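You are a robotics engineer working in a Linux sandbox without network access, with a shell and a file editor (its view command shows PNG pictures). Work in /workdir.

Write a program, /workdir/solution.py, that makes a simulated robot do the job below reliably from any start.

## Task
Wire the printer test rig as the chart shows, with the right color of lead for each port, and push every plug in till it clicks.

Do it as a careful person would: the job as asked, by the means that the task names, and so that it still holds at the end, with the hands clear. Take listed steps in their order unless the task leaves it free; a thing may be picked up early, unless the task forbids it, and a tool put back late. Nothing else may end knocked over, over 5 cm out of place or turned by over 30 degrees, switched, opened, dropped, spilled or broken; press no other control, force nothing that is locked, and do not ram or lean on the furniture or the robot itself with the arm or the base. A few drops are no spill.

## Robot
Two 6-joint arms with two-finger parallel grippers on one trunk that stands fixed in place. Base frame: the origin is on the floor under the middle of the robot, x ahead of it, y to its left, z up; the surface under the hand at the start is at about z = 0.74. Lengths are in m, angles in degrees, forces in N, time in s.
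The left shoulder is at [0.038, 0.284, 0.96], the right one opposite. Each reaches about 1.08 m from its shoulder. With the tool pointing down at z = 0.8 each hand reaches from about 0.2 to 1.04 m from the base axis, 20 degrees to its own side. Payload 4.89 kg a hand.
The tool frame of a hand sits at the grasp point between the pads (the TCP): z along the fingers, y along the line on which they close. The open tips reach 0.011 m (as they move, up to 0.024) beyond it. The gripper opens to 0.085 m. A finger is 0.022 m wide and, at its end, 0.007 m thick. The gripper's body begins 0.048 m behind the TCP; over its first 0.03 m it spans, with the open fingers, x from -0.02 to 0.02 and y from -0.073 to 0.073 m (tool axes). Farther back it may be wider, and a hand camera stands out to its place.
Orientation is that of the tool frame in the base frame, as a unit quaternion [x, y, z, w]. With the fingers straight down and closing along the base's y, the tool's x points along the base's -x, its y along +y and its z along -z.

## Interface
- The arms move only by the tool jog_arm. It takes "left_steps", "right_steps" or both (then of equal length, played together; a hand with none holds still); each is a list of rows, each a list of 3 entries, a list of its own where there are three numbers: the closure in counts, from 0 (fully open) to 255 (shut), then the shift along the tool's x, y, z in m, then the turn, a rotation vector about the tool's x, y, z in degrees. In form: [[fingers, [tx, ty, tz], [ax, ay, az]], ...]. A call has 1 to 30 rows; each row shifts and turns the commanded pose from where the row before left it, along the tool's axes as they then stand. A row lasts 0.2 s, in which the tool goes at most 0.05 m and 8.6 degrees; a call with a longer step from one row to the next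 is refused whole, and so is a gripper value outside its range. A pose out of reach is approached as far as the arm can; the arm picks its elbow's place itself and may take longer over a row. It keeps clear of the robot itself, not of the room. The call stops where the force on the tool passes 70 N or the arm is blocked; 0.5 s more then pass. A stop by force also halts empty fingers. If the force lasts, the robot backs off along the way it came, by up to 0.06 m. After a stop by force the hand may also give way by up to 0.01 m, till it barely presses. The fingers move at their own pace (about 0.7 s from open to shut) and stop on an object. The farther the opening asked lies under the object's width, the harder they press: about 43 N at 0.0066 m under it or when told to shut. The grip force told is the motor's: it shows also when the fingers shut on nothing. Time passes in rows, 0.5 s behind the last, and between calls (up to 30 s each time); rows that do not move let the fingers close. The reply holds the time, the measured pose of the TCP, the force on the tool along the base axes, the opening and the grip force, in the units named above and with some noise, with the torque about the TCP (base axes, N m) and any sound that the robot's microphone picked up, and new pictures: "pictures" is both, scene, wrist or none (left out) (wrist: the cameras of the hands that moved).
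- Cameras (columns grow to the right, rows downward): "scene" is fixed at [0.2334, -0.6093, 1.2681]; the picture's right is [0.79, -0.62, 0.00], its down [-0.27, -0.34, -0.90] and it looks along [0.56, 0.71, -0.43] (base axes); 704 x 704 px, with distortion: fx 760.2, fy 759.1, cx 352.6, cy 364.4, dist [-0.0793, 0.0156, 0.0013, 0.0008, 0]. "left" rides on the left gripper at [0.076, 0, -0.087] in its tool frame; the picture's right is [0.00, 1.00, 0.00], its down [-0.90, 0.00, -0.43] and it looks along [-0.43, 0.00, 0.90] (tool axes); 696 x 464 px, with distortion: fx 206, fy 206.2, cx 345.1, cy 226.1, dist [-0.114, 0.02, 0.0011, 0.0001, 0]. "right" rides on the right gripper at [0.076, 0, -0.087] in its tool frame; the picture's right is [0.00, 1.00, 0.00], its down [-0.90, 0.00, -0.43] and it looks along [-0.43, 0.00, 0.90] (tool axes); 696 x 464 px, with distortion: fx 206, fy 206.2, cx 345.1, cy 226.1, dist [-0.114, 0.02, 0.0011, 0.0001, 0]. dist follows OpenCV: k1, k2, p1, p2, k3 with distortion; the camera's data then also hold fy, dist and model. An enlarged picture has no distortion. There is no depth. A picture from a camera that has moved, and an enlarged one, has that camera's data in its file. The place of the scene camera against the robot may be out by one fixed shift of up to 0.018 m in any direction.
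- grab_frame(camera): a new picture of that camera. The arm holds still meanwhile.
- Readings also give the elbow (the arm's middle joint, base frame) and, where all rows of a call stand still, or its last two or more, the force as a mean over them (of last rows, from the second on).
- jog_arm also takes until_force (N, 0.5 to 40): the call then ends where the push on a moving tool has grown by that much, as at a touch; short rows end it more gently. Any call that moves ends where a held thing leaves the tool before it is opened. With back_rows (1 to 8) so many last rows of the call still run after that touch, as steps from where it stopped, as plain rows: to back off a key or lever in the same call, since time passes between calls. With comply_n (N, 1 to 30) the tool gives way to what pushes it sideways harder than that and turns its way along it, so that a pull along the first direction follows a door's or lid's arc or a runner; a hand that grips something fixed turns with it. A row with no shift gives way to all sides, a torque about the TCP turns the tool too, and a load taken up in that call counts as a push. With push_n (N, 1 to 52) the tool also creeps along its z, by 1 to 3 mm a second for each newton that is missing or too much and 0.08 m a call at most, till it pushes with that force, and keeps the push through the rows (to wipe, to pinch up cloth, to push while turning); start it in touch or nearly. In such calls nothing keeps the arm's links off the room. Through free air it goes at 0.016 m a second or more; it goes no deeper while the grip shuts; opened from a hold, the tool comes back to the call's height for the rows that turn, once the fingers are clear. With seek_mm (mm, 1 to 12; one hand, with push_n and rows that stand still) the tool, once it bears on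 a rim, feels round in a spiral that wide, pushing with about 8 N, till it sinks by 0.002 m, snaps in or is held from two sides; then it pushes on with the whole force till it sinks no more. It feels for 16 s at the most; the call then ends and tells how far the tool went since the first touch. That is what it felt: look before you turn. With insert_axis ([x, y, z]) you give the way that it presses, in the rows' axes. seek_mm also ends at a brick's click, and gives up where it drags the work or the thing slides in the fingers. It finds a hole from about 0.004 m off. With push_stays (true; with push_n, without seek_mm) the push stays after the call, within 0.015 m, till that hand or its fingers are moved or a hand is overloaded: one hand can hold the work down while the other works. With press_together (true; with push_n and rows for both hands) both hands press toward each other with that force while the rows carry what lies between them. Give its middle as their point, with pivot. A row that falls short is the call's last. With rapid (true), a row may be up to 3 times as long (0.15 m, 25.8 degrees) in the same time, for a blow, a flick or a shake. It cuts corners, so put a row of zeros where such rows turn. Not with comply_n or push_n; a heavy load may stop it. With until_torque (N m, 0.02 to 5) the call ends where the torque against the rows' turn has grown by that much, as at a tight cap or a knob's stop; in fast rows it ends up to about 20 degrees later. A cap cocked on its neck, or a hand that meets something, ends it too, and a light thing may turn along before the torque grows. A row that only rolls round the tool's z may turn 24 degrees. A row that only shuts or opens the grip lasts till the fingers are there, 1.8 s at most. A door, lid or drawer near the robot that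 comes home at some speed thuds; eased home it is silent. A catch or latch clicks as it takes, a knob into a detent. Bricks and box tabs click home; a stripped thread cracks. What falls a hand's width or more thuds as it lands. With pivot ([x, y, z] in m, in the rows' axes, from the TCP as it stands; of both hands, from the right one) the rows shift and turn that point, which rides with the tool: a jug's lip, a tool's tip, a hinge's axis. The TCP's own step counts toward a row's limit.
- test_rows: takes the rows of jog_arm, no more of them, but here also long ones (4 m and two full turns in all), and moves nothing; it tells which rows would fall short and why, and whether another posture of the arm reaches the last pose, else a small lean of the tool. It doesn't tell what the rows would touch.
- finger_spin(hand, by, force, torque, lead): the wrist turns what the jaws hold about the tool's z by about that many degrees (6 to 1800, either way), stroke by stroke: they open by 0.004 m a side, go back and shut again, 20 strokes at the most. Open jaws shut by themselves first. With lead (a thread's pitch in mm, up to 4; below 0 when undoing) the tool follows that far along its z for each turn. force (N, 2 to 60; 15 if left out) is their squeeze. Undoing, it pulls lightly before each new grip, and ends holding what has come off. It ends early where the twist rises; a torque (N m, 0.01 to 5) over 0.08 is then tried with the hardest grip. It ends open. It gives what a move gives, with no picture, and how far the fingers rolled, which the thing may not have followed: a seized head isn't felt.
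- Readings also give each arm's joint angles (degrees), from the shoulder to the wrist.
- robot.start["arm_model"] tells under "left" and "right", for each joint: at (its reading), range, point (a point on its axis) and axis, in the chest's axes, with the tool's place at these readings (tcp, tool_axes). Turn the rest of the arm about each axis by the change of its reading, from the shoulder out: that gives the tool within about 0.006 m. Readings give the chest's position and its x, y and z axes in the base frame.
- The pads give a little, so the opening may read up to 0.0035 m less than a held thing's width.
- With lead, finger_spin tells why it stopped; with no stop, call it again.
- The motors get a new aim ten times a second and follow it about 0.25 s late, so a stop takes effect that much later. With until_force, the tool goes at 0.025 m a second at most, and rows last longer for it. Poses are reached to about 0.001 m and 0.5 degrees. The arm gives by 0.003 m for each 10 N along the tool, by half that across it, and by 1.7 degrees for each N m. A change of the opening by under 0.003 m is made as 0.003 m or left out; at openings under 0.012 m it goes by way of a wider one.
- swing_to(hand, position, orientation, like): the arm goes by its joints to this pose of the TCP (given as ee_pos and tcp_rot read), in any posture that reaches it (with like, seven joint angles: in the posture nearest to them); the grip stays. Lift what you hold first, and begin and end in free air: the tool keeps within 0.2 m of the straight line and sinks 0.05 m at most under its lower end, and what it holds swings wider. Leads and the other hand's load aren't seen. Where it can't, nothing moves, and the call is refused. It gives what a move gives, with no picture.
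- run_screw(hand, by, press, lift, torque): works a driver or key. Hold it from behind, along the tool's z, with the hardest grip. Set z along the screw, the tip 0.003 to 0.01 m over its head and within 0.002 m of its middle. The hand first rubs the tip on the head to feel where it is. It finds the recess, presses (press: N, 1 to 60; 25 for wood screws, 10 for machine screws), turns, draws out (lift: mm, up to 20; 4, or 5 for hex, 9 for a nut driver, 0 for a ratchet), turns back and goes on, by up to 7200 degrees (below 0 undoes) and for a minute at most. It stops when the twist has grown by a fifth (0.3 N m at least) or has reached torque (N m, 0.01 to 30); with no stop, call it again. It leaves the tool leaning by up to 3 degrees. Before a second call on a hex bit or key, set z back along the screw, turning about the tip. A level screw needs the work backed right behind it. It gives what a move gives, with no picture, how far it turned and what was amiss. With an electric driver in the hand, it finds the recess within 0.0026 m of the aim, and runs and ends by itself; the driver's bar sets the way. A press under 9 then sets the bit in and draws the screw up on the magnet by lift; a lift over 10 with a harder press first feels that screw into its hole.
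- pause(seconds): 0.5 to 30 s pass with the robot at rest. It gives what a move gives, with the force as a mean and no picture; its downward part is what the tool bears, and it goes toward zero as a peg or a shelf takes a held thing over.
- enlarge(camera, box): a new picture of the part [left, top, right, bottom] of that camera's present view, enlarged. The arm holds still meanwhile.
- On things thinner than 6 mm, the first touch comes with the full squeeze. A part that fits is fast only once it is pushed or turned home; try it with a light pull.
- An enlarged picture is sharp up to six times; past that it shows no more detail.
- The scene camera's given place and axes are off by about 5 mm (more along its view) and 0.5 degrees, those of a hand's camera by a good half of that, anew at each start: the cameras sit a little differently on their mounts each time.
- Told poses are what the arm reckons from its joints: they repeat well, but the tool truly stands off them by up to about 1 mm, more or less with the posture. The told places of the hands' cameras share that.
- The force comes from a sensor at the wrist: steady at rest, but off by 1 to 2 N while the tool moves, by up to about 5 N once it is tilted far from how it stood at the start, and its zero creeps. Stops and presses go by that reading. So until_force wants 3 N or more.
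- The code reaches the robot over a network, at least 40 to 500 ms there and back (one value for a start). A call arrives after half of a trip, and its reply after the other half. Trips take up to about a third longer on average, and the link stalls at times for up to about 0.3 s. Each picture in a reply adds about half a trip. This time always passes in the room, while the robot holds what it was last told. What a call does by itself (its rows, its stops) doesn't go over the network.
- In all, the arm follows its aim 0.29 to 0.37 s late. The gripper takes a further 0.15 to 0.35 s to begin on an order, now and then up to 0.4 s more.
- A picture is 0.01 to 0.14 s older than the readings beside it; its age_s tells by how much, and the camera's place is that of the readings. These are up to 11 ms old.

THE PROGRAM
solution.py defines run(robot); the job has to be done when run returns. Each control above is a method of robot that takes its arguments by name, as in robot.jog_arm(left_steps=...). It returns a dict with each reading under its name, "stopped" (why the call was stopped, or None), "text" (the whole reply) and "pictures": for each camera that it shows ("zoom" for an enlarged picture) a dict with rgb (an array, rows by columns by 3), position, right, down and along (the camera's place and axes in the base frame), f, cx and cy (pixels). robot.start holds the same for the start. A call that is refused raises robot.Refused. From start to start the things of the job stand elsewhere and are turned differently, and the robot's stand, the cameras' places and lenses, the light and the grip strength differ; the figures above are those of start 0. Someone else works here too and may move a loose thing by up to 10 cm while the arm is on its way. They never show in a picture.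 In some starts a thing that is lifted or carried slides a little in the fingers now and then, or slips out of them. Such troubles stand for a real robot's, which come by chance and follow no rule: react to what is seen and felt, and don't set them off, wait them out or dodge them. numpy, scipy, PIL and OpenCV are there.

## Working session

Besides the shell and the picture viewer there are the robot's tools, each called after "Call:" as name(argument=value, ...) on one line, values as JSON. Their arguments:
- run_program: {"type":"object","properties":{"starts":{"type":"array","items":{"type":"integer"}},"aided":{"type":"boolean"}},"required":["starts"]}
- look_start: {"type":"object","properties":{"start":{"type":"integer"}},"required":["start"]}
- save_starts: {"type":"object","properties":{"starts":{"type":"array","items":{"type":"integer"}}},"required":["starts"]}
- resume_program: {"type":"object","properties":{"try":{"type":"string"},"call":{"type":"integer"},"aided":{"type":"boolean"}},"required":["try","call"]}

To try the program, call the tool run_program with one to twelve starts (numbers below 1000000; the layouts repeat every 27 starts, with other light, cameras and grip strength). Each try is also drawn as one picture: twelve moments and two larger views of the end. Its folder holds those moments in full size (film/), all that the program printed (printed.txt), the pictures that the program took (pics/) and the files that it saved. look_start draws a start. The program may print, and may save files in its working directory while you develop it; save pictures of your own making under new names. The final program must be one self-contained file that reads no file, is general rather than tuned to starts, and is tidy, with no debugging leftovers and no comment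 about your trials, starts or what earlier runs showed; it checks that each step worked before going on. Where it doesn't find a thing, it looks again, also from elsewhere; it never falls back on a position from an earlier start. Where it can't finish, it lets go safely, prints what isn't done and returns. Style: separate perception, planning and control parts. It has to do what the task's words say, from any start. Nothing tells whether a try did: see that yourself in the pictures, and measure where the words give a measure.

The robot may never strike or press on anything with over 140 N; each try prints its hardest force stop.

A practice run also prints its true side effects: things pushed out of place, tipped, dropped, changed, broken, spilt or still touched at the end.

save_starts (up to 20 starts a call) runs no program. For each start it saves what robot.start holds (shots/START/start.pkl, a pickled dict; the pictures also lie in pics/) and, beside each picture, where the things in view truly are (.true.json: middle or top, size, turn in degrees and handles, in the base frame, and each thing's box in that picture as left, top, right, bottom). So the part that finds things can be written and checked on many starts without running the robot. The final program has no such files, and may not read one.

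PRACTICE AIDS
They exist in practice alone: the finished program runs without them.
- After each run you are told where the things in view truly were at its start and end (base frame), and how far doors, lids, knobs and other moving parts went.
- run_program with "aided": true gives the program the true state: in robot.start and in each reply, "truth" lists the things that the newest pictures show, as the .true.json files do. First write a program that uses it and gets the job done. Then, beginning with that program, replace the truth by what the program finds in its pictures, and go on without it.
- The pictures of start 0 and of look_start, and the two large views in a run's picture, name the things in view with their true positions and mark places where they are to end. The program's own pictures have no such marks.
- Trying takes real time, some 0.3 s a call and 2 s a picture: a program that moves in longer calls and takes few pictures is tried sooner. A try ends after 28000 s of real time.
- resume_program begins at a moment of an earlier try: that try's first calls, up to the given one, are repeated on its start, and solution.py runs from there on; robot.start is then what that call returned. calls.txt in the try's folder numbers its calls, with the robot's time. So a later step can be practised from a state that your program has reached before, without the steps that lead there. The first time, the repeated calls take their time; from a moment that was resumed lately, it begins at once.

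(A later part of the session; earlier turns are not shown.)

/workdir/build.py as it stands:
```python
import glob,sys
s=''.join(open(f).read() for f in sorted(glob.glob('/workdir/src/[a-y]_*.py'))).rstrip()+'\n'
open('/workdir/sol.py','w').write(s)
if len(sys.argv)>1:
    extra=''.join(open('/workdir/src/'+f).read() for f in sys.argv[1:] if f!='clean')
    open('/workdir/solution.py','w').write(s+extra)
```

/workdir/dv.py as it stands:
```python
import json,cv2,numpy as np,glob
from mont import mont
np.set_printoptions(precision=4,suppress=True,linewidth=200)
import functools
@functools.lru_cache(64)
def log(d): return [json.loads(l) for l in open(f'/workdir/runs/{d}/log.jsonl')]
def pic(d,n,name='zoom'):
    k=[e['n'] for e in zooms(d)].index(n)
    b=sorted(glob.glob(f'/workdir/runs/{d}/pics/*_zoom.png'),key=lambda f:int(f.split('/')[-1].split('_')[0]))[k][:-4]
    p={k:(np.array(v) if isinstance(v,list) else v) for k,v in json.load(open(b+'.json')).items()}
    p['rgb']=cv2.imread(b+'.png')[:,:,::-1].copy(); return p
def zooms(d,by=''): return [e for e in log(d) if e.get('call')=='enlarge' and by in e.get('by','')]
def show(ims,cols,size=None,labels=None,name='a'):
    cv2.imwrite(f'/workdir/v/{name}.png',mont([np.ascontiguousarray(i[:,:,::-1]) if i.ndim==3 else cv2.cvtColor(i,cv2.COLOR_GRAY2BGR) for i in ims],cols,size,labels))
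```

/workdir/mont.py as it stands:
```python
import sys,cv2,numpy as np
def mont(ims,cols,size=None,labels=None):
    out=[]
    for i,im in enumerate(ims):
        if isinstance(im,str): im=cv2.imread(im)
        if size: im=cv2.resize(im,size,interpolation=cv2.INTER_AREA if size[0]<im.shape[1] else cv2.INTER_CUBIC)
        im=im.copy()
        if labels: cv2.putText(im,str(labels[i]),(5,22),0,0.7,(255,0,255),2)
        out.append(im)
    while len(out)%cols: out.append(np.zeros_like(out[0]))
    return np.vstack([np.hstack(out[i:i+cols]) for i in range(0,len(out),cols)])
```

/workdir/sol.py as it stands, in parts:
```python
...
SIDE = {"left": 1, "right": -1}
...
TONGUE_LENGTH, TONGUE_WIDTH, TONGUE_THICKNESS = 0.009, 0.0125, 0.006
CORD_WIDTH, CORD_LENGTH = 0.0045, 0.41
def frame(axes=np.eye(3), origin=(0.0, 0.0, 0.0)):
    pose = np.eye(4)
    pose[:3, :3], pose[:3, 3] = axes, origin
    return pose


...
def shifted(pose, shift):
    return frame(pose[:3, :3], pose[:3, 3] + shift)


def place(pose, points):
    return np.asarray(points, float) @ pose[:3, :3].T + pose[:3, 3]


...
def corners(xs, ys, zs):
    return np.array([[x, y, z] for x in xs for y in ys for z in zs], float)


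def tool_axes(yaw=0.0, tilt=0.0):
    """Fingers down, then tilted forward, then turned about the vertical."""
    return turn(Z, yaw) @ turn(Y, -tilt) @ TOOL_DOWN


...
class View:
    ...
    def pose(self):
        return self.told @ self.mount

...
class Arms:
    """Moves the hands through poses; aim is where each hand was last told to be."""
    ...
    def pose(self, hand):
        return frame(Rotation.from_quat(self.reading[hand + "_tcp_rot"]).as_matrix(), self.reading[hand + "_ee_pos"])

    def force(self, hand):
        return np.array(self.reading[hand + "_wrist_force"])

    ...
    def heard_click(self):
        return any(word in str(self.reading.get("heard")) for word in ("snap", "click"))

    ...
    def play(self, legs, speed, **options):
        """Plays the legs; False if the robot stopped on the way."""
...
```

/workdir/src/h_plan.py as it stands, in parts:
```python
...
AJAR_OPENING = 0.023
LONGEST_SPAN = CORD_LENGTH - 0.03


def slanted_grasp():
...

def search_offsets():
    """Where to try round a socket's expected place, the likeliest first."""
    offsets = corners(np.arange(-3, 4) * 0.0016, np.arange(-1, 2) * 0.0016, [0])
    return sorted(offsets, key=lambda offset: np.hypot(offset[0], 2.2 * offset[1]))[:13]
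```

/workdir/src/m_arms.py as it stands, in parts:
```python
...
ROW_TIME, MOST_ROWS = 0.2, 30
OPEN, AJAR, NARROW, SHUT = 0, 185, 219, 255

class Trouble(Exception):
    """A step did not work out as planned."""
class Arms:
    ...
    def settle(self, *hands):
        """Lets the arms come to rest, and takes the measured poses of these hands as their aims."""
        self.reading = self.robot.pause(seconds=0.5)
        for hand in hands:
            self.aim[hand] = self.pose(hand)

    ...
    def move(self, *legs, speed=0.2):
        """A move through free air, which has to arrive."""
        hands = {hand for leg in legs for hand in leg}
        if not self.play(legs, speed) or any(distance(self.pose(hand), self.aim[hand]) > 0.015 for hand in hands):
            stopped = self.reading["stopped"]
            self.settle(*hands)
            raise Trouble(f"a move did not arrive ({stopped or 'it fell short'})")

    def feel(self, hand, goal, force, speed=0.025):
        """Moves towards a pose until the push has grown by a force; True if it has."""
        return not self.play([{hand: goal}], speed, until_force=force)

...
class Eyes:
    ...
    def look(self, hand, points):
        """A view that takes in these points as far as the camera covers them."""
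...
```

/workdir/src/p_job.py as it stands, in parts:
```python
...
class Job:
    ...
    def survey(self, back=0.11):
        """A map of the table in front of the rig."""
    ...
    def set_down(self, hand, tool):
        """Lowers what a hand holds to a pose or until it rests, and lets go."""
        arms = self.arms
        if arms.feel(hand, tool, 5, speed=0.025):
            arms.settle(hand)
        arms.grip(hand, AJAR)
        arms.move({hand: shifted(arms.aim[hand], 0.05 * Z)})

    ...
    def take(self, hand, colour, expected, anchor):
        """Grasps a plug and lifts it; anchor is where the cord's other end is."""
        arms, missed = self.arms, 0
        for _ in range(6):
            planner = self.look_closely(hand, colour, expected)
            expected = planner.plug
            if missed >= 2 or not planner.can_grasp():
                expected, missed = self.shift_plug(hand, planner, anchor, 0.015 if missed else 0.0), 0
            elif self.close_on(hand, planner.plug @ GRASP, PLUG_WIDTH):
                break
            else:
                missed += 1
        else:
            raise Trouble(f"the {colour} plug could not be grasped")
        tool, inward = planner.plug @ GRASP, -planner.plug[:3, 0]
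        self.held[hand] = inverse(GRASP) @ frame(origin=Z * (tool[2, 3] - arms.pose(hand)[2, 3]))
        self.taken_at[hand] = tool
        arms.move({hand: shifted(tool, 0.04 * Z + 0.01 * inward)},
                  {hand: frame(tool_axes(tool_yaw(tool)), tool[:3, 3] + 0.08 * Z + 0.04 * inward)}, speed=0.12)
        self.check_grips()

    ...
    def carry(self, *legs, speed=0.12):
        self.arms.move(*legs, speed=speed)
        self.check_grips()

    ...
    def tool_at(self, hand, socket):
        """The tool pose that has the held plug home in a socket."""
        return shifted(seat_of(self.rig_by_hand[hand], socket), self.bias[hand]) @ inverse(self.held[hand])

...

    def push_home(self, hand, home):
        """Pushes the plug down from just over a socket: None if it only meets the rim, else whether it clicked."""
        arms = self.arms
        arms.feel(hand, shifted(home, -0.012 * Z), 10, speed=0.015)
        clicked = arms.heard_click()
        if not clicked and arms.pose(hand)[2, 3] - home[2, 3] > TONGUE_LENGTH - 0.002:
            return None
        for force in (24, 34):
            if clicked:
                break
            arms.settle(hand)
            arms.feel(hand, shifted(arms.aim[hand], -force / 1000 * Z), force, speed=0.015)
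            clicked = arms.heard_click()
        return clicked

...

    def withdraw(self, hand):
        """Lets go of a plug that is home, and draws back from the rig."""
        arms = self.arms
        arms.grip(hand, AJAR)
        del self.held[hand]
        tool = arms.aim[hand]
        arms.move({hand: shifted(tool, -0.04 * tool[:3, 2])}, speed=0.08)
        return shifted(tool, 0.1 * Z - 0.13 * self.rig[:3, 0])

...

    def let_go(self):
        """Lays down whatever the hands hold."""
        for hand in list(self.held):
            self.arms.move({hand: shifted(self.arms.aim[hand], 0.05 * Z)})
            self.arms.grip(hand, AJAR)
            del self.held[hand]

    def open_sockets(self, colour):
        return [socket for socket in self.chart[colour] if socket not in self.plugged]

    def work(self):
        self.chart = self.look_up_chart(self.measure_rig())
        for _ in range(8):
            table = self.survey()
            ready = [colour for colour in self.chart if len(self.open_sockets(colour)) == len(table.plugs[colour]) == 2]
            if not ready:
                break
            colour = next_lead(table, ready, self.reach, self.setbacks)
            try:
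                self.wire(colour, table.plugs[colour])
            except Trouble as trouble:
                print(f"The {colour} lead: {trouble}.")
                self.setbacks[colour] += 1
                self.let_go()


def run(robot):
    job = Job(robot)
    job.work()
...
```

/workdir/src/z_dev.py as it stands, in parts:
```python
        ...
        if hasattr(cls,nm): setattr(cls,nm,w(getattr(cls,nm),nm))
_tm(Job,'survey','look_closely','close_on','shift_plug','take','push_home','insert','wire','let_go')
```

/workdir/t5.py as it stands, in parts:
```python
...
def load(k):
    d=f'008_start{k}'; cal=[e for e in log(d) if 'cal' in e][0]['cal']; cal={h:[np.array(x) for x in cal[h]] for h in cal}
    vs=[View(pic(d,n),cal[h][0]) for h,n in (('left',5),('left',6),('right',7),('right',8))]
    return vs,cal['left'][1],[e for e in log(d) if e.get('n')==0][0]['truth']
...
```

View /workdir/v/a.png

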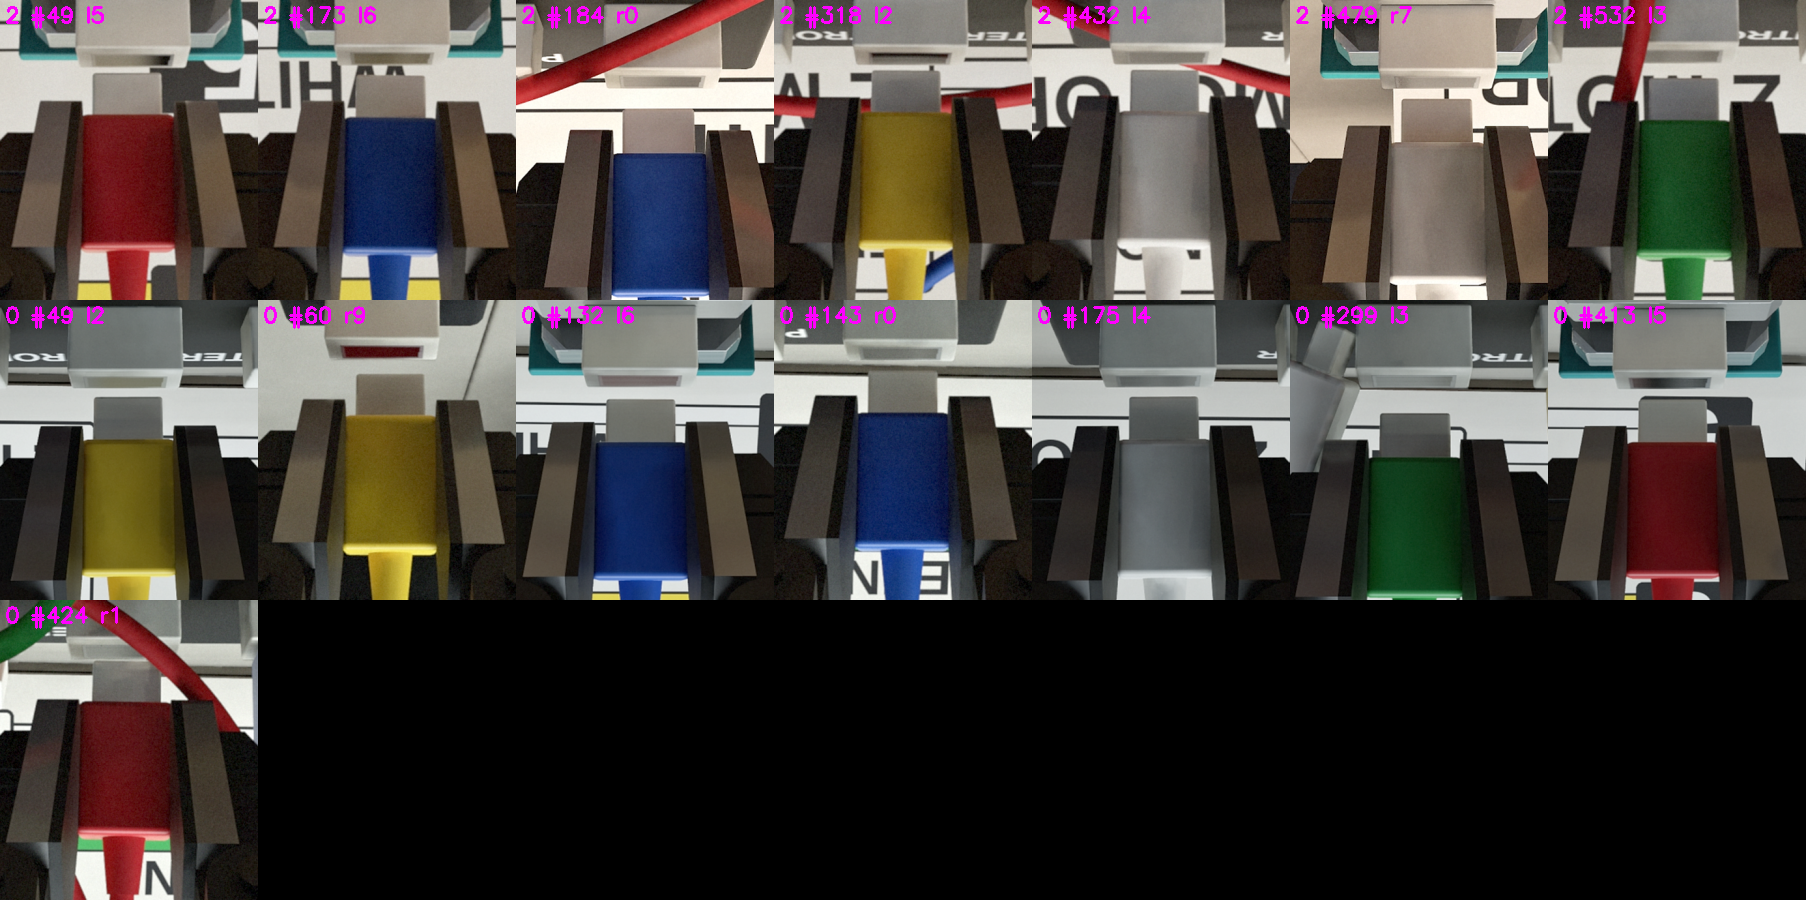

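```bash
cd /workdir; cat > src/z_probe.py <<'EOF'

import json
def run(robot):
    np.set_printoptions(precision=1,suppress=True)
    arms=Arms(robot); h='left'; arms.closure={'left':255,'right':255}
    p0=arms.pose(h); out=[]; last=np.zeros(3)
    for y in np.arange(-0.4,2.5,0.55):
        for x in np.arange(-2.4,2.5,0.6):
            o=np.array([x,y,0])*1e-3
            arms.play([{h:shifted(p0,last-0.001*Z)},{h:shifted(p0,o-0.001*Z)},{h:shifted(p0,o-0.001*Z)}],0.03)
            a=(arms.pose(h)-p0)[:3,3]*1e3
            arms.play([{h:shifted(p0,o-0.0095*Z)},{h:shifted(p0,o-0.0095*Z)}],0.02)
            last=o
            out.append([x,y,*a,*((arms.pose(h)-p0)[:3,3]*1e3),*arms.force(h)])
            if arms.heard_click(): print('click'); break
    json.dump(out,open('scan.json','w'))
EOF
python build.py z_probe.py
```

```text
(no output)
```

Call:
resume_program(try="009_start2", call=48, aided=true)

```text
start 2: the program ran to its end; ended at 268 s after 108 calls; force stops 0; side effects: rig red lead a is still touched; rig red lead b is still touched; picture: runs/012_start2/film.png
truly, at the start (base frame, m): motor lead middle [0.652, -0.073, 0.744]; motor plug middle [0.686, 0.143, 0.746], turned -17.0 degrees; motor plug middle [0.677, -0.292, 0.746], turned -167.0 degrees; motor lead middle [0.731, -0.046, 0.743]; motor plug middle [0.731, 0.177, 0.746], turned 0.0 degrees; motor plug middle [0.731, -0.27, 0.746], turned 180.0 degrees; motor lead middle [0.634, -0.078, 0.743]; motor plug middle [0.629, 0.145, 0.746], turned 1.0 degrees; motor plug middle [0.64, -0.301, 0.746], turned -179.0 degrees; motor lead middle [0.762, -0.01, 0.743]; motor plug middle [0.762, 0.213, 0.746], turned 0.0 degrees; motor plug middle [0.762, -0.234,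 0.746], turned 180.0 degrees; motor lead middle [0.685, -0.012, 0.743]; motor plug middle [0.669, 0.21, 0.746], turned 1.0 degrees; motor plug middle [0.694, -0.235, 0.746], turned 180.0 degrees; servo middle [0.712, -0.41, 0.749], turned -84.0 degrees
truly, at the end (base frame, m): motor lead middle [0.652, -0.073, 0.744]; motor plug middle [0.686, 0.143, 0.746], turned -17.0 degrees; motor plug middle [0.677, -0.292, 0.746], turned -167.0 degrees; motor lead middle [0.814, 0.064, 0.955]; motor plug middle [0.827, 0.186, 0.825], turned 90.0 degrees; motor plug middle [0.742, -0.066, 0.91], turned 90.0 degrees; motor lead middle [0.634, -0.078, 0.743]; motor plug middle [0.629, 0.145, 0.746], turned 1.0 degrees; motor plug middle [0.64, -0.301, 0.746], turned -179.0 degrees; motor lead middle [0.762, -0.01, 0.743]; motor plug middle [0.762, 0.213, 0.746], turned 0.0 degrees; motor plug middle [0.762, -0.234, 0.746], turned 180.0 degrees; motor lead middle [0.685, -0.012, 0.743]; motor plug middle [0.669, 0.21, 0.746], turned 1.0 degrees; motor plug middle [0.694, -0.235, 0.746], turned 180.0 degrees; knurled nut middle [0.8, 0.33, 0.747], turned -90.0 degrees
```

```bash
cd /workdir; python -c "
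import json,numpy as np
np.set_printoptions(precision=1,suppress=True,linewidth=200)
a=np.array(json.load(open('runs/012_start2/scan.json')))
for r in a: print(r[:2],r[2:4],r[5:8],r[8:])
"
```

```text
[-2.4 -0.4] [-2.5  0.3] [-2.8  0.3 -4. ] [-3.6 -0.8 11.4]
[-1.8 -0.4] [-2.  -0.2] [-2.  -0.4 -4.2] [-3.5 -1.3 11.2]
[-1.2 -0.4] [-1.3  0.5] [-1.6  0.2 -4.1] [-3.2 -2.3 10.8]
[-0.6 -0.4] [-0.5 -0.2] [ 0.   0.1 -4.2] [-1.1 -1.8 11.4]
[ 0.  -0.4] [-0.2  0. ] [ 0.   0.4 -4.6] [-1.   0.9  9.6]
[ 0.6 -0.4] [0.2 0.4] [ 0.   0.6 -4.6] [-2.8 -0.4 11. ]
[ 1.2 -0.4] [1.1 0.4] [ 0.2  0.1 -4.2] [-3.7 -1.  11.8]
[ 1.8 -0.4] [1.9 0. ] [ 1.8  0.1 -4.3] [-3.3 -0.8 11.6]
[ 2.4 -0.4] [1.9 0.1] [ 1.6  0.  -4.2] [-4.3 -0.7 11.5]
[-2.4  0.2] [-2.8  0.3] [-2.8  0.5 -3.9] [-3.2 -0.7 11.2]
[-1.8  0.2] [-2.3  1.1] [-2.7  1.  -4.1] [-2.9  0.2 10.8]
[-1.2  0.2] [-1.1  0.3] [-1.5  0.1 -4.1] [-3.1 -1.1 11.1]
[-0.6  0.2] [-1.5  0.5] [-1.5  0.1 -4.1] [-3.  -1.8 11.5]
[0.  0.2] [-0.1  0.6] [ 0.   1.1 -5.8] [ 0.1 -1.8  8. ]
[0.6 0.2] [0.3 0.3] [ 0.1  0.4 -4.6] [-3.3 -1.1  9.5]
[1.2 0.2] [0.5 0.9] [ 0.2  0.9 -5. ] [-3.  -0.8  9.7]
[1.8 0.2] [1.4 0.2] [ 0.4  0.7 -5.7] [-5.5  0.3  8.3]
[2.4 0.2] [2.2 0.8] [ 0.7  0.7 -4.6] [-6.4 -0.4 10.3]
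[-2.4  0.7] [-3.1  1.2] [-3.4  1.2 -4.2] [-3.8 -0.8 10.9]
[-1.8  0.7] [-2.2  0.7] [-2.6  0.5 -4. ] [-4.  -1.4 11.5]
[-1.2  0.7] [-2.   1.3] [-2.2  1.1 -4. ] [-3.7 -1.2 11.8]
[-0.6  0.7] [-1.1  0.6] [-1.4  0.6 -4. ] [-3.6 -1.7 11.4]
[0.  0.7] [-0.8  1.5] [ 0.1  1.1 -5.9] [ 1.4 -1.2  7.3]
[0.6 0.7] [0.2 1.2] [ 0.1  1.1 -5.8] [-2.1 -1.3  8.3]
[1.2 0.7] [0.4 1.1] [ 0.2  0.9 -5.7] [-3.4 -1.4  8.7]
[1.8 0.7] [0.2 0.7] [ 0.3  0.8 -5.9] [-3.  -1.3  7.5]
[2.4 0.7] [1.8 1.1] [ 0.5  0.7 -5.6] [-6.9 -1.   8.9]
[-2.4  1.2] [-3.9  1.3] [-4.   1.1 -4.2] [-3.4 -1.4 10.8]
[-1.8  1.2] [-2.4  1.5] [-3.   1.7 -3.9] [-3.9 -0.1 11. ]
[-1.2  1.2] [-2.6  1.7] [-2.8  1.5 -4.1] [-3.8 -0.9 10.5]
[-0.6  1.2] [-1.6  1.9] [-1.8  2.1 -4.3] [-3.5 -0.5 10.8]
[0.  1.2] [-0.9  1.3] [ 0.   1.3 -5.9] [-0.1 -1.9  8. ]
[0.6 1.2] [-0.4  1.6] [-0.1  1.1 -5.8] [-0.5 -2.1  8.2]
[1.2 1.2] [0.2 1.4] [-0.1  1.1 -6. ] [-2.2 -1.6  8.3]
[1.8 1.2] [0.7 2. ] [ 0.2  1.2 -6. ] [-3.5 -1.4  7.7]
[2.4 1.2] [1.4 1.4] [ 0.2  1.1 -5.9] [-6.7 -1.5  9.3]
[-2.4  1.8] [-3.1  1.9] [-3.4  1.9 -4.2] [-3.7 -0.9 11.1]
[-1.8  1.8] [-3.2  2. ] [-3.5  1.8 -4.1] [-3.7 -1.1 11.5]
[-1.2  1.8] [-2.2  2. ] [-2.3  2.  -4.2] [-3.8 -0.5 11. ]
[-0.6  1.8] [-2.  2.] [-2.1  1.9 -4.2] [-3.1 -0.4 12. ]
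[0.  1.8] [-1.5  1.4] [-1.6  1.3 -4.3] [-3.8 -0.6 11.3]
[0.6 1.8] [-0.6  2.4] [-1.   2.3 -4.3] [-3.6 -0.5 11.7]
[1.2 1.8] [0.1 2. ] [ 0.1  1.4 -4.6] [-0.9 -3.   9.9]
[1.8 1.8] [0.1 1.5] [ 0.   1.6 -4.7] [-3.7 -2.2  9.6]
[2.4 1.8] [0.7 2.2] [ 0.2  2.3 -4.2] [-6.3  0.5 11.6]
[-2.4  2.4] [-3.4  2.9] [-4.1  2.1 -4.2] [-3.8 -0.6 11.5]
[-1.8  2.4] [-3.5  3.2] [-3.5  2.9 -4.4] [-3.8 -0.5 10.9]
[-1.2  2.4] [-2.5  2.3] [-2.6  2.3 -4.2] [-4.3  0.  10.4]
[-0.6  2.4] [-2.4  2.4] [-2.7  2.4 -4.1] [-4.  -0.2 11.2]
[0.  2.4] [-1.5  2.8] [-1.6  2.6 -4.2] [-3.9 -0.6 10.6]
[0.6 2.4] [-1.4  2.8] [-1.6  2.6 -4.1] [-3.  -0.6 11.8]
[1.2 2.4] [-0.4  1.9] [ 0.   1.9 -4.2] [-1.  -2.9 10.7]
[1.8 2.4] [0.1 2.3] [ 0.3  2.2 -4.2] [-3.6 -0.5 11.6]
[2.4 2.4] [0.  2.3] [ 0.2  2.1 -4. ] [-3.9 -0.3 11. ]
```

```bash
cd /workdir; python - <<'EOF'
import re
s=open('src/p_job.py').read()
a=s.index('    def push_home(self'); b=s.index('    def withdraw(self')
new='''    def rub_in(self, hand, rim):
        """Rocks the tongue sideways on a socket's rim, then pushes; True if it has sunk into the hole."""
        across = self.rig[:3, 1]
        rocking = [shifted(rim, across * aside - 0.005 * Z) for aside in (0, 0.0024, -0.0024, 0.0012, 0)]
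        pushing = [shifted(rim, -0.009 * Z)] * 2
        self.arms.play([{hand: pose} for pose in rocking + pushing], 0.008)
        return self.arms.pose(hand)[2, 3] < rim[2, 3] - 0.002

    def push_home(self, hand, rim, unloaded):
        """Pushes a plug that has entered its socket till it clicks; True if it is home."""
        arms, clicked = self.arms, self.arms.heard_click()
        arms.aim[hand] = arms.aim[hand].copy()
        for force in (24, 30, 36, 36):
            if clicked:
                break
            deeper = max(force - (arms.force(hand)[2] - unloaded), 2) / ARM_STIFFNESS
            arms.play([{hand: shifted(arms.aim[hand], -deeper * Z)}] * 2, 0.015)
            clicked = arms.heard_click()
        sunk = rim[2, 3] - arms.pose(hand)[2, 3]
        arms.play([{hand: shifted(arms.aim[hand], Z * (arms.pose(hand)[2, 3] - arms.aim[hand][2, 3]))}], 0.05)
        return clicked or sunk > 0.005

    def insert(self, hand, socket):
        arms = self.arms
        home, front = self.tool_at(hand, socket), -self.rig[:3, 0]
        over = shifted(home, (TONGUE_LENGTH + 0.006) * Z)
        self.carry({hand: shifted(home, 0.06 * front + 0.04 * Z)}, {hand: shifted(home, 0.025 * Z)}, {hand: over},
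                   {hand: over}, {hand: over})
        self.eyes.look(hand, place(arms.pose(hand) @ self.held[hand], corners((-0.03, 0.02), (-0.02, 0.02), [0])))
        unloaded = arms.force(hand)[2]
        arms.feel(hand, shifted(home, -0.004 * Z), 4, speed=0.015)
        arms.settle(hand)
        level = arms.aim[hand][2, 3] - home[2, 3]
        for back in SEARCH_STEPS:
            rim = shifted(home, level * Z - back * front)
            if back:
                self.carry({hand: shifted(arms.aim[hand], 0.012 * Z)}, {hand: shifted(rim, 0.003 * Z)}, speed=0.04)
            if self.rub_in(hand, rim):
                if self.push_home(hand, rim, unloaded):
                    self.eyes.look(hand, place(arms.pose(hand) @ self.held[hand], corners((-0.03, 0.02), (-0.02, 0.02), [0])))
                    return
                break
        self.carry({hand: shifted(home, 0.025 * Z)}, speed=0.04)
        raise Trouble("a plug did not go into its socket")

'''
s=s[:a]+new+s[b:]
a=s.index('    def let_go(self'); b=s.index('    def open_sockets(self')
new='''    def let_go(self):
        """Lays down whatever the hands hold."""
        arms = self.arms
        if not self.held:
            return
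        arms.move({hand: frame(tool_axes(-45 * SIDE[hand]), [self.rig[0, 3] - 0.175, arms.aim[hand][1, 3], self.rig[2, 3] + 0.2])
                   for hand in self.held}, speed=0.12)
        arms.move({hand: shifted(self.taken_at[hand], 0.03 * Z) for hand in self.held}, speed=0.12)
        for hand in list(self.held):
            self.set_down(hand, shifted(self.taken_at[hand], 0.001 * Z))
            del self.held[hand]

'''
s=s[:a]+new+s[b:]
s=s.replace('''        self.taken_at[hand] = tool
''','''        self.taken_at[hand] = tool
        self.eyes.look(hand, place(arms.pose(hand) @ self.held[hand], corners((-0.03, 0.02), (-0.02, 0.02), [0])))
''')
s=s.replace('''                self.setbacks[colour] += 1
                self.let_go()
''','''                self.setbacks[colour] += 1
                if len(self.open_sockets(colour)) == 1:
                    self.survey()
                    return
                self.let_go()
''')
open('src/p_job.py','w').write(s)
s=open('src/h_plan.py').read()
s=s[:s.index('def search_offsets')].rstrip()+'\n\n'
s=s.replace('LONGEST_SPAN = CORD_LENGTH - 0.03\n','LONGEST_SPAN = CORD_LENGTH - 0.03\nSEARCH_STEPS = (0, 0.0015, -0.0015, 0.003, -0.003, 0.0045, -0.0045)\n')
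open('src/h_plan.py','w').write(s)
s=open('src/m_arms.py').read()
s=s.replace('OPEN, AJAR, NARROW','ARM_STIFFNESS = 1900\nOPEN, AJAR, NARROW')
open('src/m_arms.py','w').write(s)
s=open('src/z_dev.py').read()
s=s.replace("'push_home','insert'","'push_home','rub_in','insert'")
open('src/z_dev.py','w').write(s)
EOF
python build.py z_dev.py; python -c "import sol"
```

```text
(no output)
```

Call:
run_program(starts=[0,2,4,9], aided=true)

```text
start 0: the program ran to its end; ended at 219 s after 139 calls; force stops 0; side effects: rig blue lead b is still touched; picture: runs/013_start0/film.png
truly, at the start (base frame, m): motor lead middle [0.734, -0.03, 0.743]; motor plug middle [0.733, 0.193, 0.746], turned 1.0 degrees; motor plug middle [0.738, -0.254, 0.746], turned -177.0 degrees; motor lead middle [0.785, -0.058, 0.743]; motor plug middle [0.772, 0.164, 0.746], turned 3.0 degrees; motor plug middle [0.814, -0.279, 0.746], turned -174.0 degrees; motor lead middle [0.672, 0.035, 0.743]; motor plug middle [0.67, 0.258, 0.746], turned 0.0 degrees; motor plug middle [0.673, -0.189, 0.746], turned -180.0 degrees; motor lead middle [0.817, -0.008, 0.743]; motor plug middle [0.806, 0.214, 0.746], turned 5.0 degrees; motor plug middle [0.779, -0.224, 0.746], turned 156.0 degrees; motor lead middle [0.747, 0.041, 0.743]; motor plug middle [0.747, 0.264, 0.746], turned 0.0 degrees; motor plug middle [0.747, -0.183, 0.746], turned -179.0 degrees; servo middle [0.762, -0.36, 0.749], turned -84.0 degrees
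truly, at the end (base frame, m): motor lead middle [0.852, -0.007, 0.94]; motor plug middle [0.877, 0.167, 0.819], turned 90.0 degrees; motor plug middle [0.791, -0.179, 1.001], turned 90.0 degrees; motor lead middle [0.785, -0.058, 0.743]; motor plug middle [0.772, 0.164, 0.746], turned 3.0 degrees; motor plug middle [0.814, -0.279, 0.746], turned -174.0 degrees; motor lead middle [0.916, -0.089, 0.9]; motor plug middle [0.894, 0.04, 0.799], turned 89.0 degrees; motor plug middle [0.877, -0.22, 0.817], turned 90.0 degrees; motor lead middle [0.817, -0.008, 0.743]; motor plug middle [0.806, 0.214, 0.746], turned 5.0 degrees; motor plug middle [0.779, -0.224, 0.746], turned 156.0 degrees; motor lead middle [0.747, 0.041, 0.743]; motor plug middle [0.747, 0.264, 0.746], turned 0.0 degrees; motor plug middle [0.747, -0.183, 0.746], turned -179.0 degrees; knurled nut middle [0.79, 0.38, 0.747], turned -90.0 degrees
The blue lead: a plug did not go into its socket.
[2, 6, 9]

start 2: the program ran to its end; ended at 632 s after 386 calls; force stops 0; side effects: none; picture: runs/013_start2/film.png
truly, at the start (base frame, m): motor lead middle [0.652, -0.073, 0.744]; motor plug middle [0.686, 0.143, 0.746], turned -17.0 degrees; motor plug middle [0.677, -0.292, 0.746], turned -167.0 degrees; motor lead middle [0.731, -0.046, 0.743]; motor plug middle [0.731, 0.177, 0.746], turned 0.0 degrees; motor plug middle [0.731, -0.27, 0.746], turned 180.0 degrees; motor lead middle [0.634, -0.078, 0.743]; motor plug middle [0.629, 0.145, 0.746], turned 1.0 degrees; motor plug middle [0.64, -0.301, 0.746], turned -179.0 degrees; motor lead middle [0.762, -0.01, 0.743]; motor plug middle [0.762, 0.213, 0.746], turned 0.0 degrees; motor plug middle [0.762, -0.234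, 0.746], turned 180.0 degrees; motor lead middle [0.685, -0.012, 0.743]; motor plug middle [0.669, 0.21, 0.746], turned 1.0 degrees; motor plug middle [0.694, -0.235, 0.746], turned 180.0 degrees; servo middle [0.712, -0.41, 0.749], turned -84.0 degrees
truly, at the end (base frame, m): motor lead middle [0.856, 0.079, 0.92]; motor plug middle [0.827, 0.12, 0.817], turned 90.0 degrees; motor plug middle [0.844, 0.054, 0.8], turned 90.0 degrees; motor lead middle [0.879, 0.097, 0.907]; motor plug middle [0.827, 0.185, 0.817], turned 89.0 degrees; motor plug middle [0.844, 0.02, 0.801], turned 90.0 degrees; motor lead middle [0.634, -0.078, 0.743]; motor plug middle [0.629, 0.145, 0.746], turned 1.0 degrees; motor plug middle [0.64, -0.301, 0.746], turned -179.0 degrees; motor lead middle [0.762, -0.01, 0.743]; motor plug middle [0.762, 0.213, 0.746], turned 0.0 degrees; motor plug middle [0.762, -0.234, 0.746], turned 180.0 degrees; motor lead middle [0.684, -0.012, 0.743]; motor plug middle [0.669, 0.21, 0.746], turned 1.0 degrees; motor plug middle [0.694, -0.235, 0.746], turned 180.0 degrees; knurled nut middle [0.74, 0.33, 0.747], turned -90.0 degrees
The yellow lead: the yellow plug could not be grasped.
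The white lead: the white plug could not be grasped.
The yellow lead: the yellow plug could not be grasped.
The white lead: the white plug could not be grasped.
The green lead: the green plug could not be grasped.
The yellow lead: the yellow plug could not be grasped.
[0, 1, 5, 6]

start 4: the program ran to its end; ended at 410 s after 297 calls; force stops 1, the hardest at 70 N; side effects: none; picture: runs/013_start4/film.png
truly, at the start (base frame, m): motor lead middle [0.707, 0.047, 0.743]; motor plug middle [0.676, 0.262, 0.746], turned -8.0 degrees; motor plug middle [0.751, -0.168, 0.746], turned 179.0 degrees; motor lead middle [0.709, 0.054, 0.744]; motor plug middle [0.741, 0.274, 0.746], turned -7.0 degrees; motor plug middle [0.689, -0.168, 0.746], turned 179.0 degrees; motor lead middle [0.657, 0.132, 0.743]; motor plug middle [0.662, 0.355, 0.746], turned -2.0 degrees; motor plug middle [0.651, -0.092, 0.746], turned 179.0 degrees; motor lead middle [0.762, 0.121, 0.743]; motor plug middle [0.762, 0.344, 0.746], turned 0.0 degrees; motor plug middle [0.761, -0.103, 0.746], turned -180.0 degrees; motor lead middle [0.7, 0.211, 0.743]; motor plug middle [0.697, 0.434, 0.746], turned 2.0 degrees; motor plug middle [0.689, -0.011, 0.746], turned -178.0 degrees; servo middle [0.712, -0.26, 0.749], turned -84.0 degrees
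truly, at the end (base frame, m): motor lead middle [0.707, 0.047, 0.743]; motor plug middle [0.676, 0.262, 0.746], turned -8.0 degrees; motor plug middle [0.751, -0.168, 0.746], turned 179.0 degrees; motor lead middle [0.709, 0.054, 0.744]; motor plug middle [0.741, 0.274, 0.746], turned -7.0 degrees; motor plug middle [0.689, -0.168, 0.746], turned 179.0 degrees; motor lead middle [0.928, -0.066, 0.799]; motor plug middle [0.931, 0.106, 0.748], turned 71.0 degrees; motor plug middle [0.827, -0.12, 0.818], turned 90.0 degrees; motor lead middle [0.762, 0.121, 0.743]; motor plug middle [0.762, 0.344, 0.746], turned 0.0 degrees; motor plug middle [0.761, -0.103, 0.746], turned -180.0 degrees; motor lead middle [0.7, 0.211, 0.743]; motor plug middle [0.697, 0.434, 0.746], turned 2.0 degrees; motor plug middle [0.689, -0.011, 0.746], turned -178.0 degrees; knurled nut middle [0.74, 0.48, 0.747], turned -90.0 degrees
The red lead: the red plug could not be grasped.
The green lead: there is no room to take the green plug.
The red lead: the red plug could not be grasped.
The white lead: the white plug could not be grasped.
The blue lead: the blue plug could not be grasped.
The green lead: there is no room to take the green plug.
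The red lead: the red plug could not be grasped.
[2, 9]

start 9: the program crashed; ended at 303 s after 202 calls; force stops 0; side effects: rig red lead a is still touched; picture: runs/013_start9/film.png
truly, at the start (base frame, m): motor lead middle [0.719, 0.033, 0.743]; motor plug middle [0.727, 0.256, 0.746], turned -2.0 degrees; motor plug middle [0.71, -0.191, 0.746], turned 178.0 degrees; motor lead middle [0.793, 0.028, 0.743]; motor plug middle [0.782, 0.251, 0.746], turned 3.0 degrees; motor plug middle [0.806, -0.195, 0.746], turned -174.0 degrees; motor lead middle [0.682, 0.004, 0.743]; motor plug middle [0.686, 0.228, 0.746], turned -1.0 degrees; motor plug middle [0.677, -0.219, 0.746], turned 179.0 degrees; motor lead middle [0.812, 0.09, 0.743]; motor plug middle [0.812, 0.313, 0.746], turned 0.0 degrees; motor plug middle [0.812, -0.134, 0.746], turned -180.0 degrees; motor lead middle [0.743, 0.118, 0.743]; motor plug middle [0.738, 0.341, 0.746], turned 1.0 degrees; motor plug middle [0.748, -0.106, 0.746], turned -179.0 degrees; knurled nut middle [0.79, 0.43, 0.747], turned -90.0 degrees
truly, at the end (base frame, m): motor lead middle [0.931, 0.182, 0.91]; motor plug middle [0.877, 0.22, 0.817], turned 90.0 degrees; motor plug middle [0.895, 0.154, 0.8], turned 90.0 degrees; motor lead middle [0.813, 0.169, 0.781]; motor plug middle [0.773, 0.263, 0.794], turned 7.0 degrees; motor plug middle [0.74, 0.031, 0.747], turned -29.0 degrees; motor lead middle [0.919, -0.038, 0.898]; motor plug middle [0.894, 0.09, 0.799], turned 90.0 degrees; motor plug middle [0.877, -0.17, 0.817], turned 90.0 degrees; motor lead middle [0.812, 0.09, 0.743]; motor plug middle [0.812, 0.313, 0.746], turned 0.0 degrees; motor plug middle [0.812, -0.134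, 0.746], turned 180.0 degrees; motor lead middle [0.929, -0.006, 0.912]; motor plug middle [0.894, 0.026, 0.8], turned 90.0 degrees; motor plug middle [0.878, -0.04, 0.818], turned 90.0 degrees; servo middle [0.762, -0.31, 0.749], turned -84.0 degrees
The red lead: a move did not arrive (stopped in row 14 (right hand): the held thing left the tool; the commanded pose is now the measured one).
Traceback (most recent call last):
  File "solution.py", line 1134, in work
    self.wire(colour, table.plugs[colour])
    ~~~~~~~~~^^^^^^^^^^^^^^^^^^^^^^^^^^^^^
  File "solution.py", line 1190, in g
    try: r=f(s,*a,**k)
           ~^^^^^^^^^^
  File "solution.py", line 1099, in wire
    self.carry({hand: self.rig @ frame(tool_axes(-45 * SIDE[hand]), (-0.175, middle + 0.15 * SIDE[hand], 0.22))
    ~~~~~~~~~~^^^^^^^^^^^^^^^^^^^^^^^^^^^^^^^^^^^^^^^^^^^^^^^^^^^^^^^^^^^^^^^^^^^^^^^^^^^^^^^^^^^^^^^^^^^^^^^^^
  File "solution.py", line 1025, in carry
    self.arms.move(*legs, speed=speed)
    ~~~~~~~~~~~~~~^^^^^^^^^^^^^^^^^^^^
  File "solution.py", line 806, in move
    raise Trouble(f"a move did not arrive ({stopped or 'it fell short'})")
<run_path>.Trouble: a move did not arrive (stopped in row 14 (right hand): the held thing left the tool; the commanded pose is now the measured one)

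During handling of the above exception, another exception occurred:

Traceback (most recent call last):
  File "solution.py", line 1183, in run
    def run(robot): _run(_Rec(robot))
                    ~~~~^^^^^^^^^^^^^
  File "solution.py", line 1146, in run
    job.work()
    ~~~~~~~~^^
  File "solution.py", line 1141, in work
    self.let_go()
    ~~~~~~~~~~~^^
  File "solution.py", line 1190, in g
    try: r=f(s,*a,**k)
           ~^^^^^^^^^^
  File "solution.py", line 1117, in let_go
    arms.move({hand: shifted(self.taken_at[hand], 0.03 * Z) for hand in self.held}, speed=0.12)
    ~~~~~~~~~^^^^^^^^^^^^^^^^^^^^^^^^^^^^^^^^^^^^^^^^^^^^^^^^^^^^^^^^^^^^^^^^^^^^^^^^^^^^^^^^^^
  File "solution.py", line 806, in move
    raise Trouble(f"a move did not arrive ({stopped or 'it fell short'})")
<run_path>.Trouble: a move did not arrive (it fell short)
```

```bash
cd /workdir; cat > ins.py <<'EOF'
from dv import *
import sys
def ins(d):
    L=log(d); cur=None
    for e in L:
        if e.get('enter')=='wire': print('WIRE',e['a'][0])
        if e.get('enter')=='insert': cur=e['a']; print(' insert',cur); ref=None
        elif e.get('leave')=='insert': print('   ->',e.get('trouble','ok')); cur=None
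        elif cur and e.get('call') in('jog_arm','pause'):
            h=cur[0]; p=np.array(e[h+'_ee_pos']); ref=p if ref is None else ref
            print(f"    #{e['n']} {[b for b in e['by'].split('<') if b not in ('play','g')][0]} d={((p-ref)*1e3).round(1).tolist()} F={e[h+'_wrist_force']} o={e[h+'_opening']*1e3:.1f} {'S' if e['stopped'] else '-'} {e.get('heard') or ''}")
if __name__=='__main__':
    for d in sys.argv[1:]: print(d); ins(d)
EOF
python ins.py 013_start0 013_start4
```

```text
013_start0
WIRE yellow
 insert ['left', 2]
    #48 move d=[0.0, 0.0, 0.0] F=[-0.4, 0.0, -0.9] o=16.0 - 
    #50 feel d=[0.1, 0.0, -7.5] F=[-0.3, 0.0, 0.6] o=16.0 S 
    #51 settle d=[0.1, 0.0, -7.4] F=[0.1, -0.1, 0.2] o=16.0 - 
    #52 rub_in d=[-0.1, 0.1, -10.0] F=[-1.7, 1.2, 10.9] o=16.0 - 
    #53 push_home d=[-0.3, 0.4, -14.9] F=[-3.3, -0.4, 12.2] o=16.0 - snap
    #54 push_home d=[0.0, 0.3, -14.7] F=[0.8, -0.1, 0.6] o=16.0 - 
   -> ok
 insert ['right', 9]
    #59 move d=[0.0, 0.0, 0.0] F=[2.2, 1.2, 2.2] o=16.0 - 
    #61 feel d=[0.7, -0.1, -5.4] F=[2.7, 1.3, 2.6] o=16.0 S 
    #62 settle d=[0.7, 0.4, -4.9] F=[4.6, 0.6, 3.3] o=16.0 - 
    #63 rub_in d=[0.4, -0.3, -5.6] F=[3.0, 1.4, 17.5] o=16.0 - 
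    #64 move d=[1.5, -1.1, -2.3] F=[2.3, 1.0, 1.6] o=16.0 - 
    #65 rub_in d=[1.1, -0.9, -8.4] F=[-0.9, -1.0, 12.0] o=16.0 - 
    #66 push_home d=[0.9, -0.9, -13.6] F=[-1.1, -1.3, 15.8] o=16.0 - snap
    #67 push_home d=[1.2, -0.9, -13.3] F=[0.7, -1.1, 3.6] o=16.0 - 
   -> ok
WIRE blue
 insert ['left', 6]
    #105 move d=[0.0, 0.0, 0.0] F=[-0.6, -0.1, -1.0] o=16.3 - 
    #107 feel d=[0.2, -0.1, -7.6] F=[0.5, -0.1, -0.1] o=16.3 S 
    #108 settle d=[0.2, -0.1, -7.5] F=[0.5, -0.2, -0.4] o=16.0 - 
    #109 rub_in d=[-0.1, -0.3, -10.3] F=[-1.5, 0.8, 9.6] o=16.0 - 
    #110 push_home d=[-0.2, -0.5, -14.1] F=[-2.5, 0.9, 15.6] o=16.0 - snap
    #111 push_home d=[0.0, -0.5, -13.9] F=[0.5, -0.1, 1.6] o=16.0 - 
   -> ok
 insert ['right', 0]
    #116 move d=[0.0, 0.0, 0.0] F=[2.1, 0.3, 2.6] o=16.0 - 
    #118 feel d=[0.0, -0.2, -7.8] F=[2.1, 1.0, 3.3] o=16.0 S 
    #119 settle d=[0.0, -0.2, -7.8] F=[2.2, 1.4, 3.1] o=16.0 - 
    #120 rub_in d=[1.2, 0.6, -7.9] F=[-1.2, 0.2, 14.9] o=16.0 - 
    #121 move d=[2.1, 0.2, -4.9] F=[1.8, 0.7, 2.0] o=16.0 - 
    #122 rub_in d=[1.7, -0.7, -9.8] F=[-1.9, -2.9, 12.6] o=16.0 - 
    #123 move d=[-0.1, 0.3, -5.0] F=[2.5, 0.4, 2.1] o=16.0 - 
    #124 rub_in d=[-0.2, 0.3, -8.1] F=[0.7, -0.8, 14.0] o=16.0 - 
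    #125 move d=[4.1, 0.3, -4.6] F=[1.9, 0.7, 2.2] o=16.0 - 
    #126 rub_in d=[4.3, 0.7, -8.2] F=[0.5, -0.9, 14.3] o=16.0 - 
    #127 move d=[-1.4, 0.6, -3.9] F=[2.2, 0.7, 1.9] o=16.0 - 
    #128 rub_in d=[-1.6, 0.0, -7.9] F=[0.3, -0.8, 12.6] o=16.0 - 
    #129 move d=[5.9, 0.2, -4.1] F=[2.4, 0.5, 2.0] o=16.0 - 
    #130 rub_in d=[5.7, -0.1, -8.1] F=[0.8, -0.2, 12.9] o=16.0 - 
    #131 move d=[-3.0, 0.3, -2.7] F=[2.3, 0.8, 1.6] o=16.0 - 
    #132 rub_in d=[-3.2, 0.0, -8.1] F=[0.5, -1.0, 13.1] o=16.0 - 
    #133 move d=[1.6, 0.2, 12.1] F=[2.4, 1.1, 2.0] o=16.0 - 
   -> a plug did not go into its socket
013_start4
WIRE yellow
 insert ['left', 2]
    #48 move d=[0.0, 0.0, 0.0] F=[-0.5, 1.7, -0.5] o=15.9 - 
    #50 feel d=[0.5, 0.1, -7.8] F=[0.5, 1.5, 0.5] o=15.9 S 
    #51 settle d=[0.7, 0.1, -7.4] F=[0.9, 1.7, 0.8] o=15.9 - 
    #52 rub_in d=[0.5, 0.1, -10.3] F=[-1.3, 1.4, 10.4] o=15.9 - 
    #53 push_home d=[0.0, 0.3, -14.2] F=[0.0, 1.1, 0.7] o=15.9 S snap
    #54 push_home d=[0.4, 0.3, -5.4] F=[0.3, 1.3, -0.5] o=15.9 - pop
   -> ok
 insert ['right', 9]
    #59 move d=[0.0, 0.0, 0.0] F=[0.4, -0.7, -2.0] o=15.9 - 
    #61 feel d=[0.9, -0.2, -7.2] F=[0.7, -0.2, -2.4] o=15.9 S 
    #62 settle d=[0.7, -0.3, -6.8] F=[4.0, -0.2, -1.8] o=15.9 - 
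    #63 rub_in d=[0.6, -0.2, -9.7] F=[2.7, -2.5, 7.7] o=15.9 - 
    #64 push_home d=[0.6, -0.3, -15.8] F=[3.6, -0.7, 11.0] o=15.9 - snap
    #65 push_home d=[0.8, -0.3, -15.6] F=[4.1, -2.4, -1.4] o=15.9 - 
   -> ok
WIRE red
WIRE green
WIRE red
WIRE white
WIRE blue
WIRE green
WIRE red
```

```bash
cd /workdir; cat > grab.py <<'EOF'
from dv import *
import sys
def grabs(d):
    cur=None
    for e in log(d):
        if e.get('enter')=='take': print(' take',e['a'][:2])
        if e.get('enter')=='shift_plug': print('   shift')
        if e.get('enter')=='close_on': cur=e['a']; s=''; t=np.array(cur[1])[:3,3]
        elif e.get('leave')=='close_on': print('   ',t.round(3),cur[2],s,e.get('out',e.get('trouble'))); cur=None
        elif cur and e.get('call')=='jog_arm' and ('feel' in e['by'] or 'grip' in e['by']):
            h=cur[0]; s+=f"#{e['n']} d={((np.array(e[h+'_ee_pos'])-t)*1e3).round(1).tolist()} Fz={e[h+'_wrist_force'][2]} o={e[h+'_opening']*1e3:.1f} {'S' if e['stopped'] else '-'}| "
if __name__=='__main__':
    grabs(sys.argv[1])
EOF
python grab.py 013_start2 | head -40
```

```text
 take ['left', 'red']
    [0.73  0.167 0.765] 0.016 #35 d=[0.0, 0.3, 1.1] Fz=1.3 o=23.5 -| #36 d=[0.0, 0.2, 1.5] Fz=2.1 o=15.9 -|  True
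 take ['right', 'red']
    [ 0.732 -0.278  0.765] 0.016 #43 d=[0.3, 0.3, -0.7] Fz=-0.9 o=23.2 -| #44 d=[0.3, 0.4, -0.4] Fz=0.4 o=15.9 -|  True
 take ['left', 'blue']
   shift
    [0.685 0.143 0.77 ] 0.016 #80 d=[-0.7, 0.0, 0.1] Fz=0.7 o=23.5 -| #81 d=[-0.6, 0.0, 0.3] Fz=0.8 o=15.9 -|  True
    [0.698 0.136 0.765] 0.016 #90 d=[-0.6, -0.1, -0.0] Fz=2.0 o=24.0 -| #91 d=[-0.6, -0.1, 0.0] Fz=2.6 o=15.9 -|  True
 take ['right', 'blue']
   shift
    [ 0.678 -0.305  0.766] 0.016 #98 d=[-2.7, 0.9, 0.5] Fz=0.2 o=23.2 -| #99 d=[-2.7, 0.9, 0.6] Fz=0.3 o=15.9 -|  True
    [ 0.686 -0.301  0.765] 0.016 #108 d=[-2.3, 0.6, 0.0] Fz=-1.5 o=23.5 -| #109 d=[-2.3, 0.7, 0.1] Fz=-1.5 o=15.9 -|  True
 take ['left', 'yellow']
    [0.629 0.136 0.765] 0.016 #145 d=[-2.0, -0.4, 2.9] Fz=1.1 o=24.0 -|  False
    [0.629 0.136 0.765] 0.016 #151 d=[-1.8, -0.2, 3.0] Fz=1.6 o=24.0 -|  False
   shift
    [0.629 0.145 0.766] 0.016 #157 d=[-1.2, -1.1, 3.1] Fz=1.1 o=24.0 -|  False
    [0.629 0.136 0.765] 0.016 #163 d=[-1.5, -0.6, 3.0] Fz=2.1 o=24.0 -|  False
    [0.629 0.135 0.765] 0.016 #169 d=[-1.1, -0.5, 3.5] Fz=1.9 o=24.0 -|  False
   shift
    [0.629 0.145 0.766] 0.016 #175 d=[-1.2, -1.1, 3.3] Fz=0.8 o=24.0 -|  False
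 take ['left', 'white']
    [0.668 0.2   0.765] 0.016 #187 d=[-1.5, -0.8, 3.7] Fz=1.8 o=24.0 -|  False
    [0.668 0.2   0.765] 0.016 #193 d=[-1.8, -0.9, 3.4] Fz=1.3 o=24.0 -|  False
   shift
    [0.668 0.21  0.766] 0.016 #199 d=[-1.6, -1.2, 3.0] Fz=1.0 o=24.0 -|  False
    [0.668 0.2   0.765] 0.016 #205 d=[-1.3, -1.2, 3.8] Fz=0.7 o=24.0 -|  False
    [0.668 0.2   0.765] 0.016 #211 d=[-1.0, -1.4, 4.1] Fz=1.8 o=24.0 -|  False
   shift
    [0.668 0.21  0.766] 0.016 #217 d=[-1.6, -1.3, 3.6] Fz=0.3 o=24.0 -|  False
 take ['left', 'yellow']
    [0.629 0.136 0.765] 0.016 #229 d=[-1.5, -1.5, 4.7] Fz=1.5 o=24.0 -|  False
    [0.629 0.136 0.765] 0.016 #235 d=[-0.9, -1.2, 5.5] Fz=1.6 o=24.0 -|  False
   shift
    [0.629 0.145 0.766] 0.016 #241 d=[-1.0, -1.5, 5.6] Fz=1.1 o=24.0 -|  False
    [0.629 0.136 0.765] 0.016 #247 d=[-0.6, -1.1, 5.9] Fz=1.6 o=24.0 -|  False
    [0.629 0.136 0.765] 0.016 #253 d=[-0.9, -1.0, 6.1] Fz=1.3 o=24.0 -|  False
   shift
    [0.629 0.145 0.766] 0.016 #259 d=[-0.8, -1.1, 5.9] Fz=0.6 o=24.0 -|  False
 take ['left', 'white']
```

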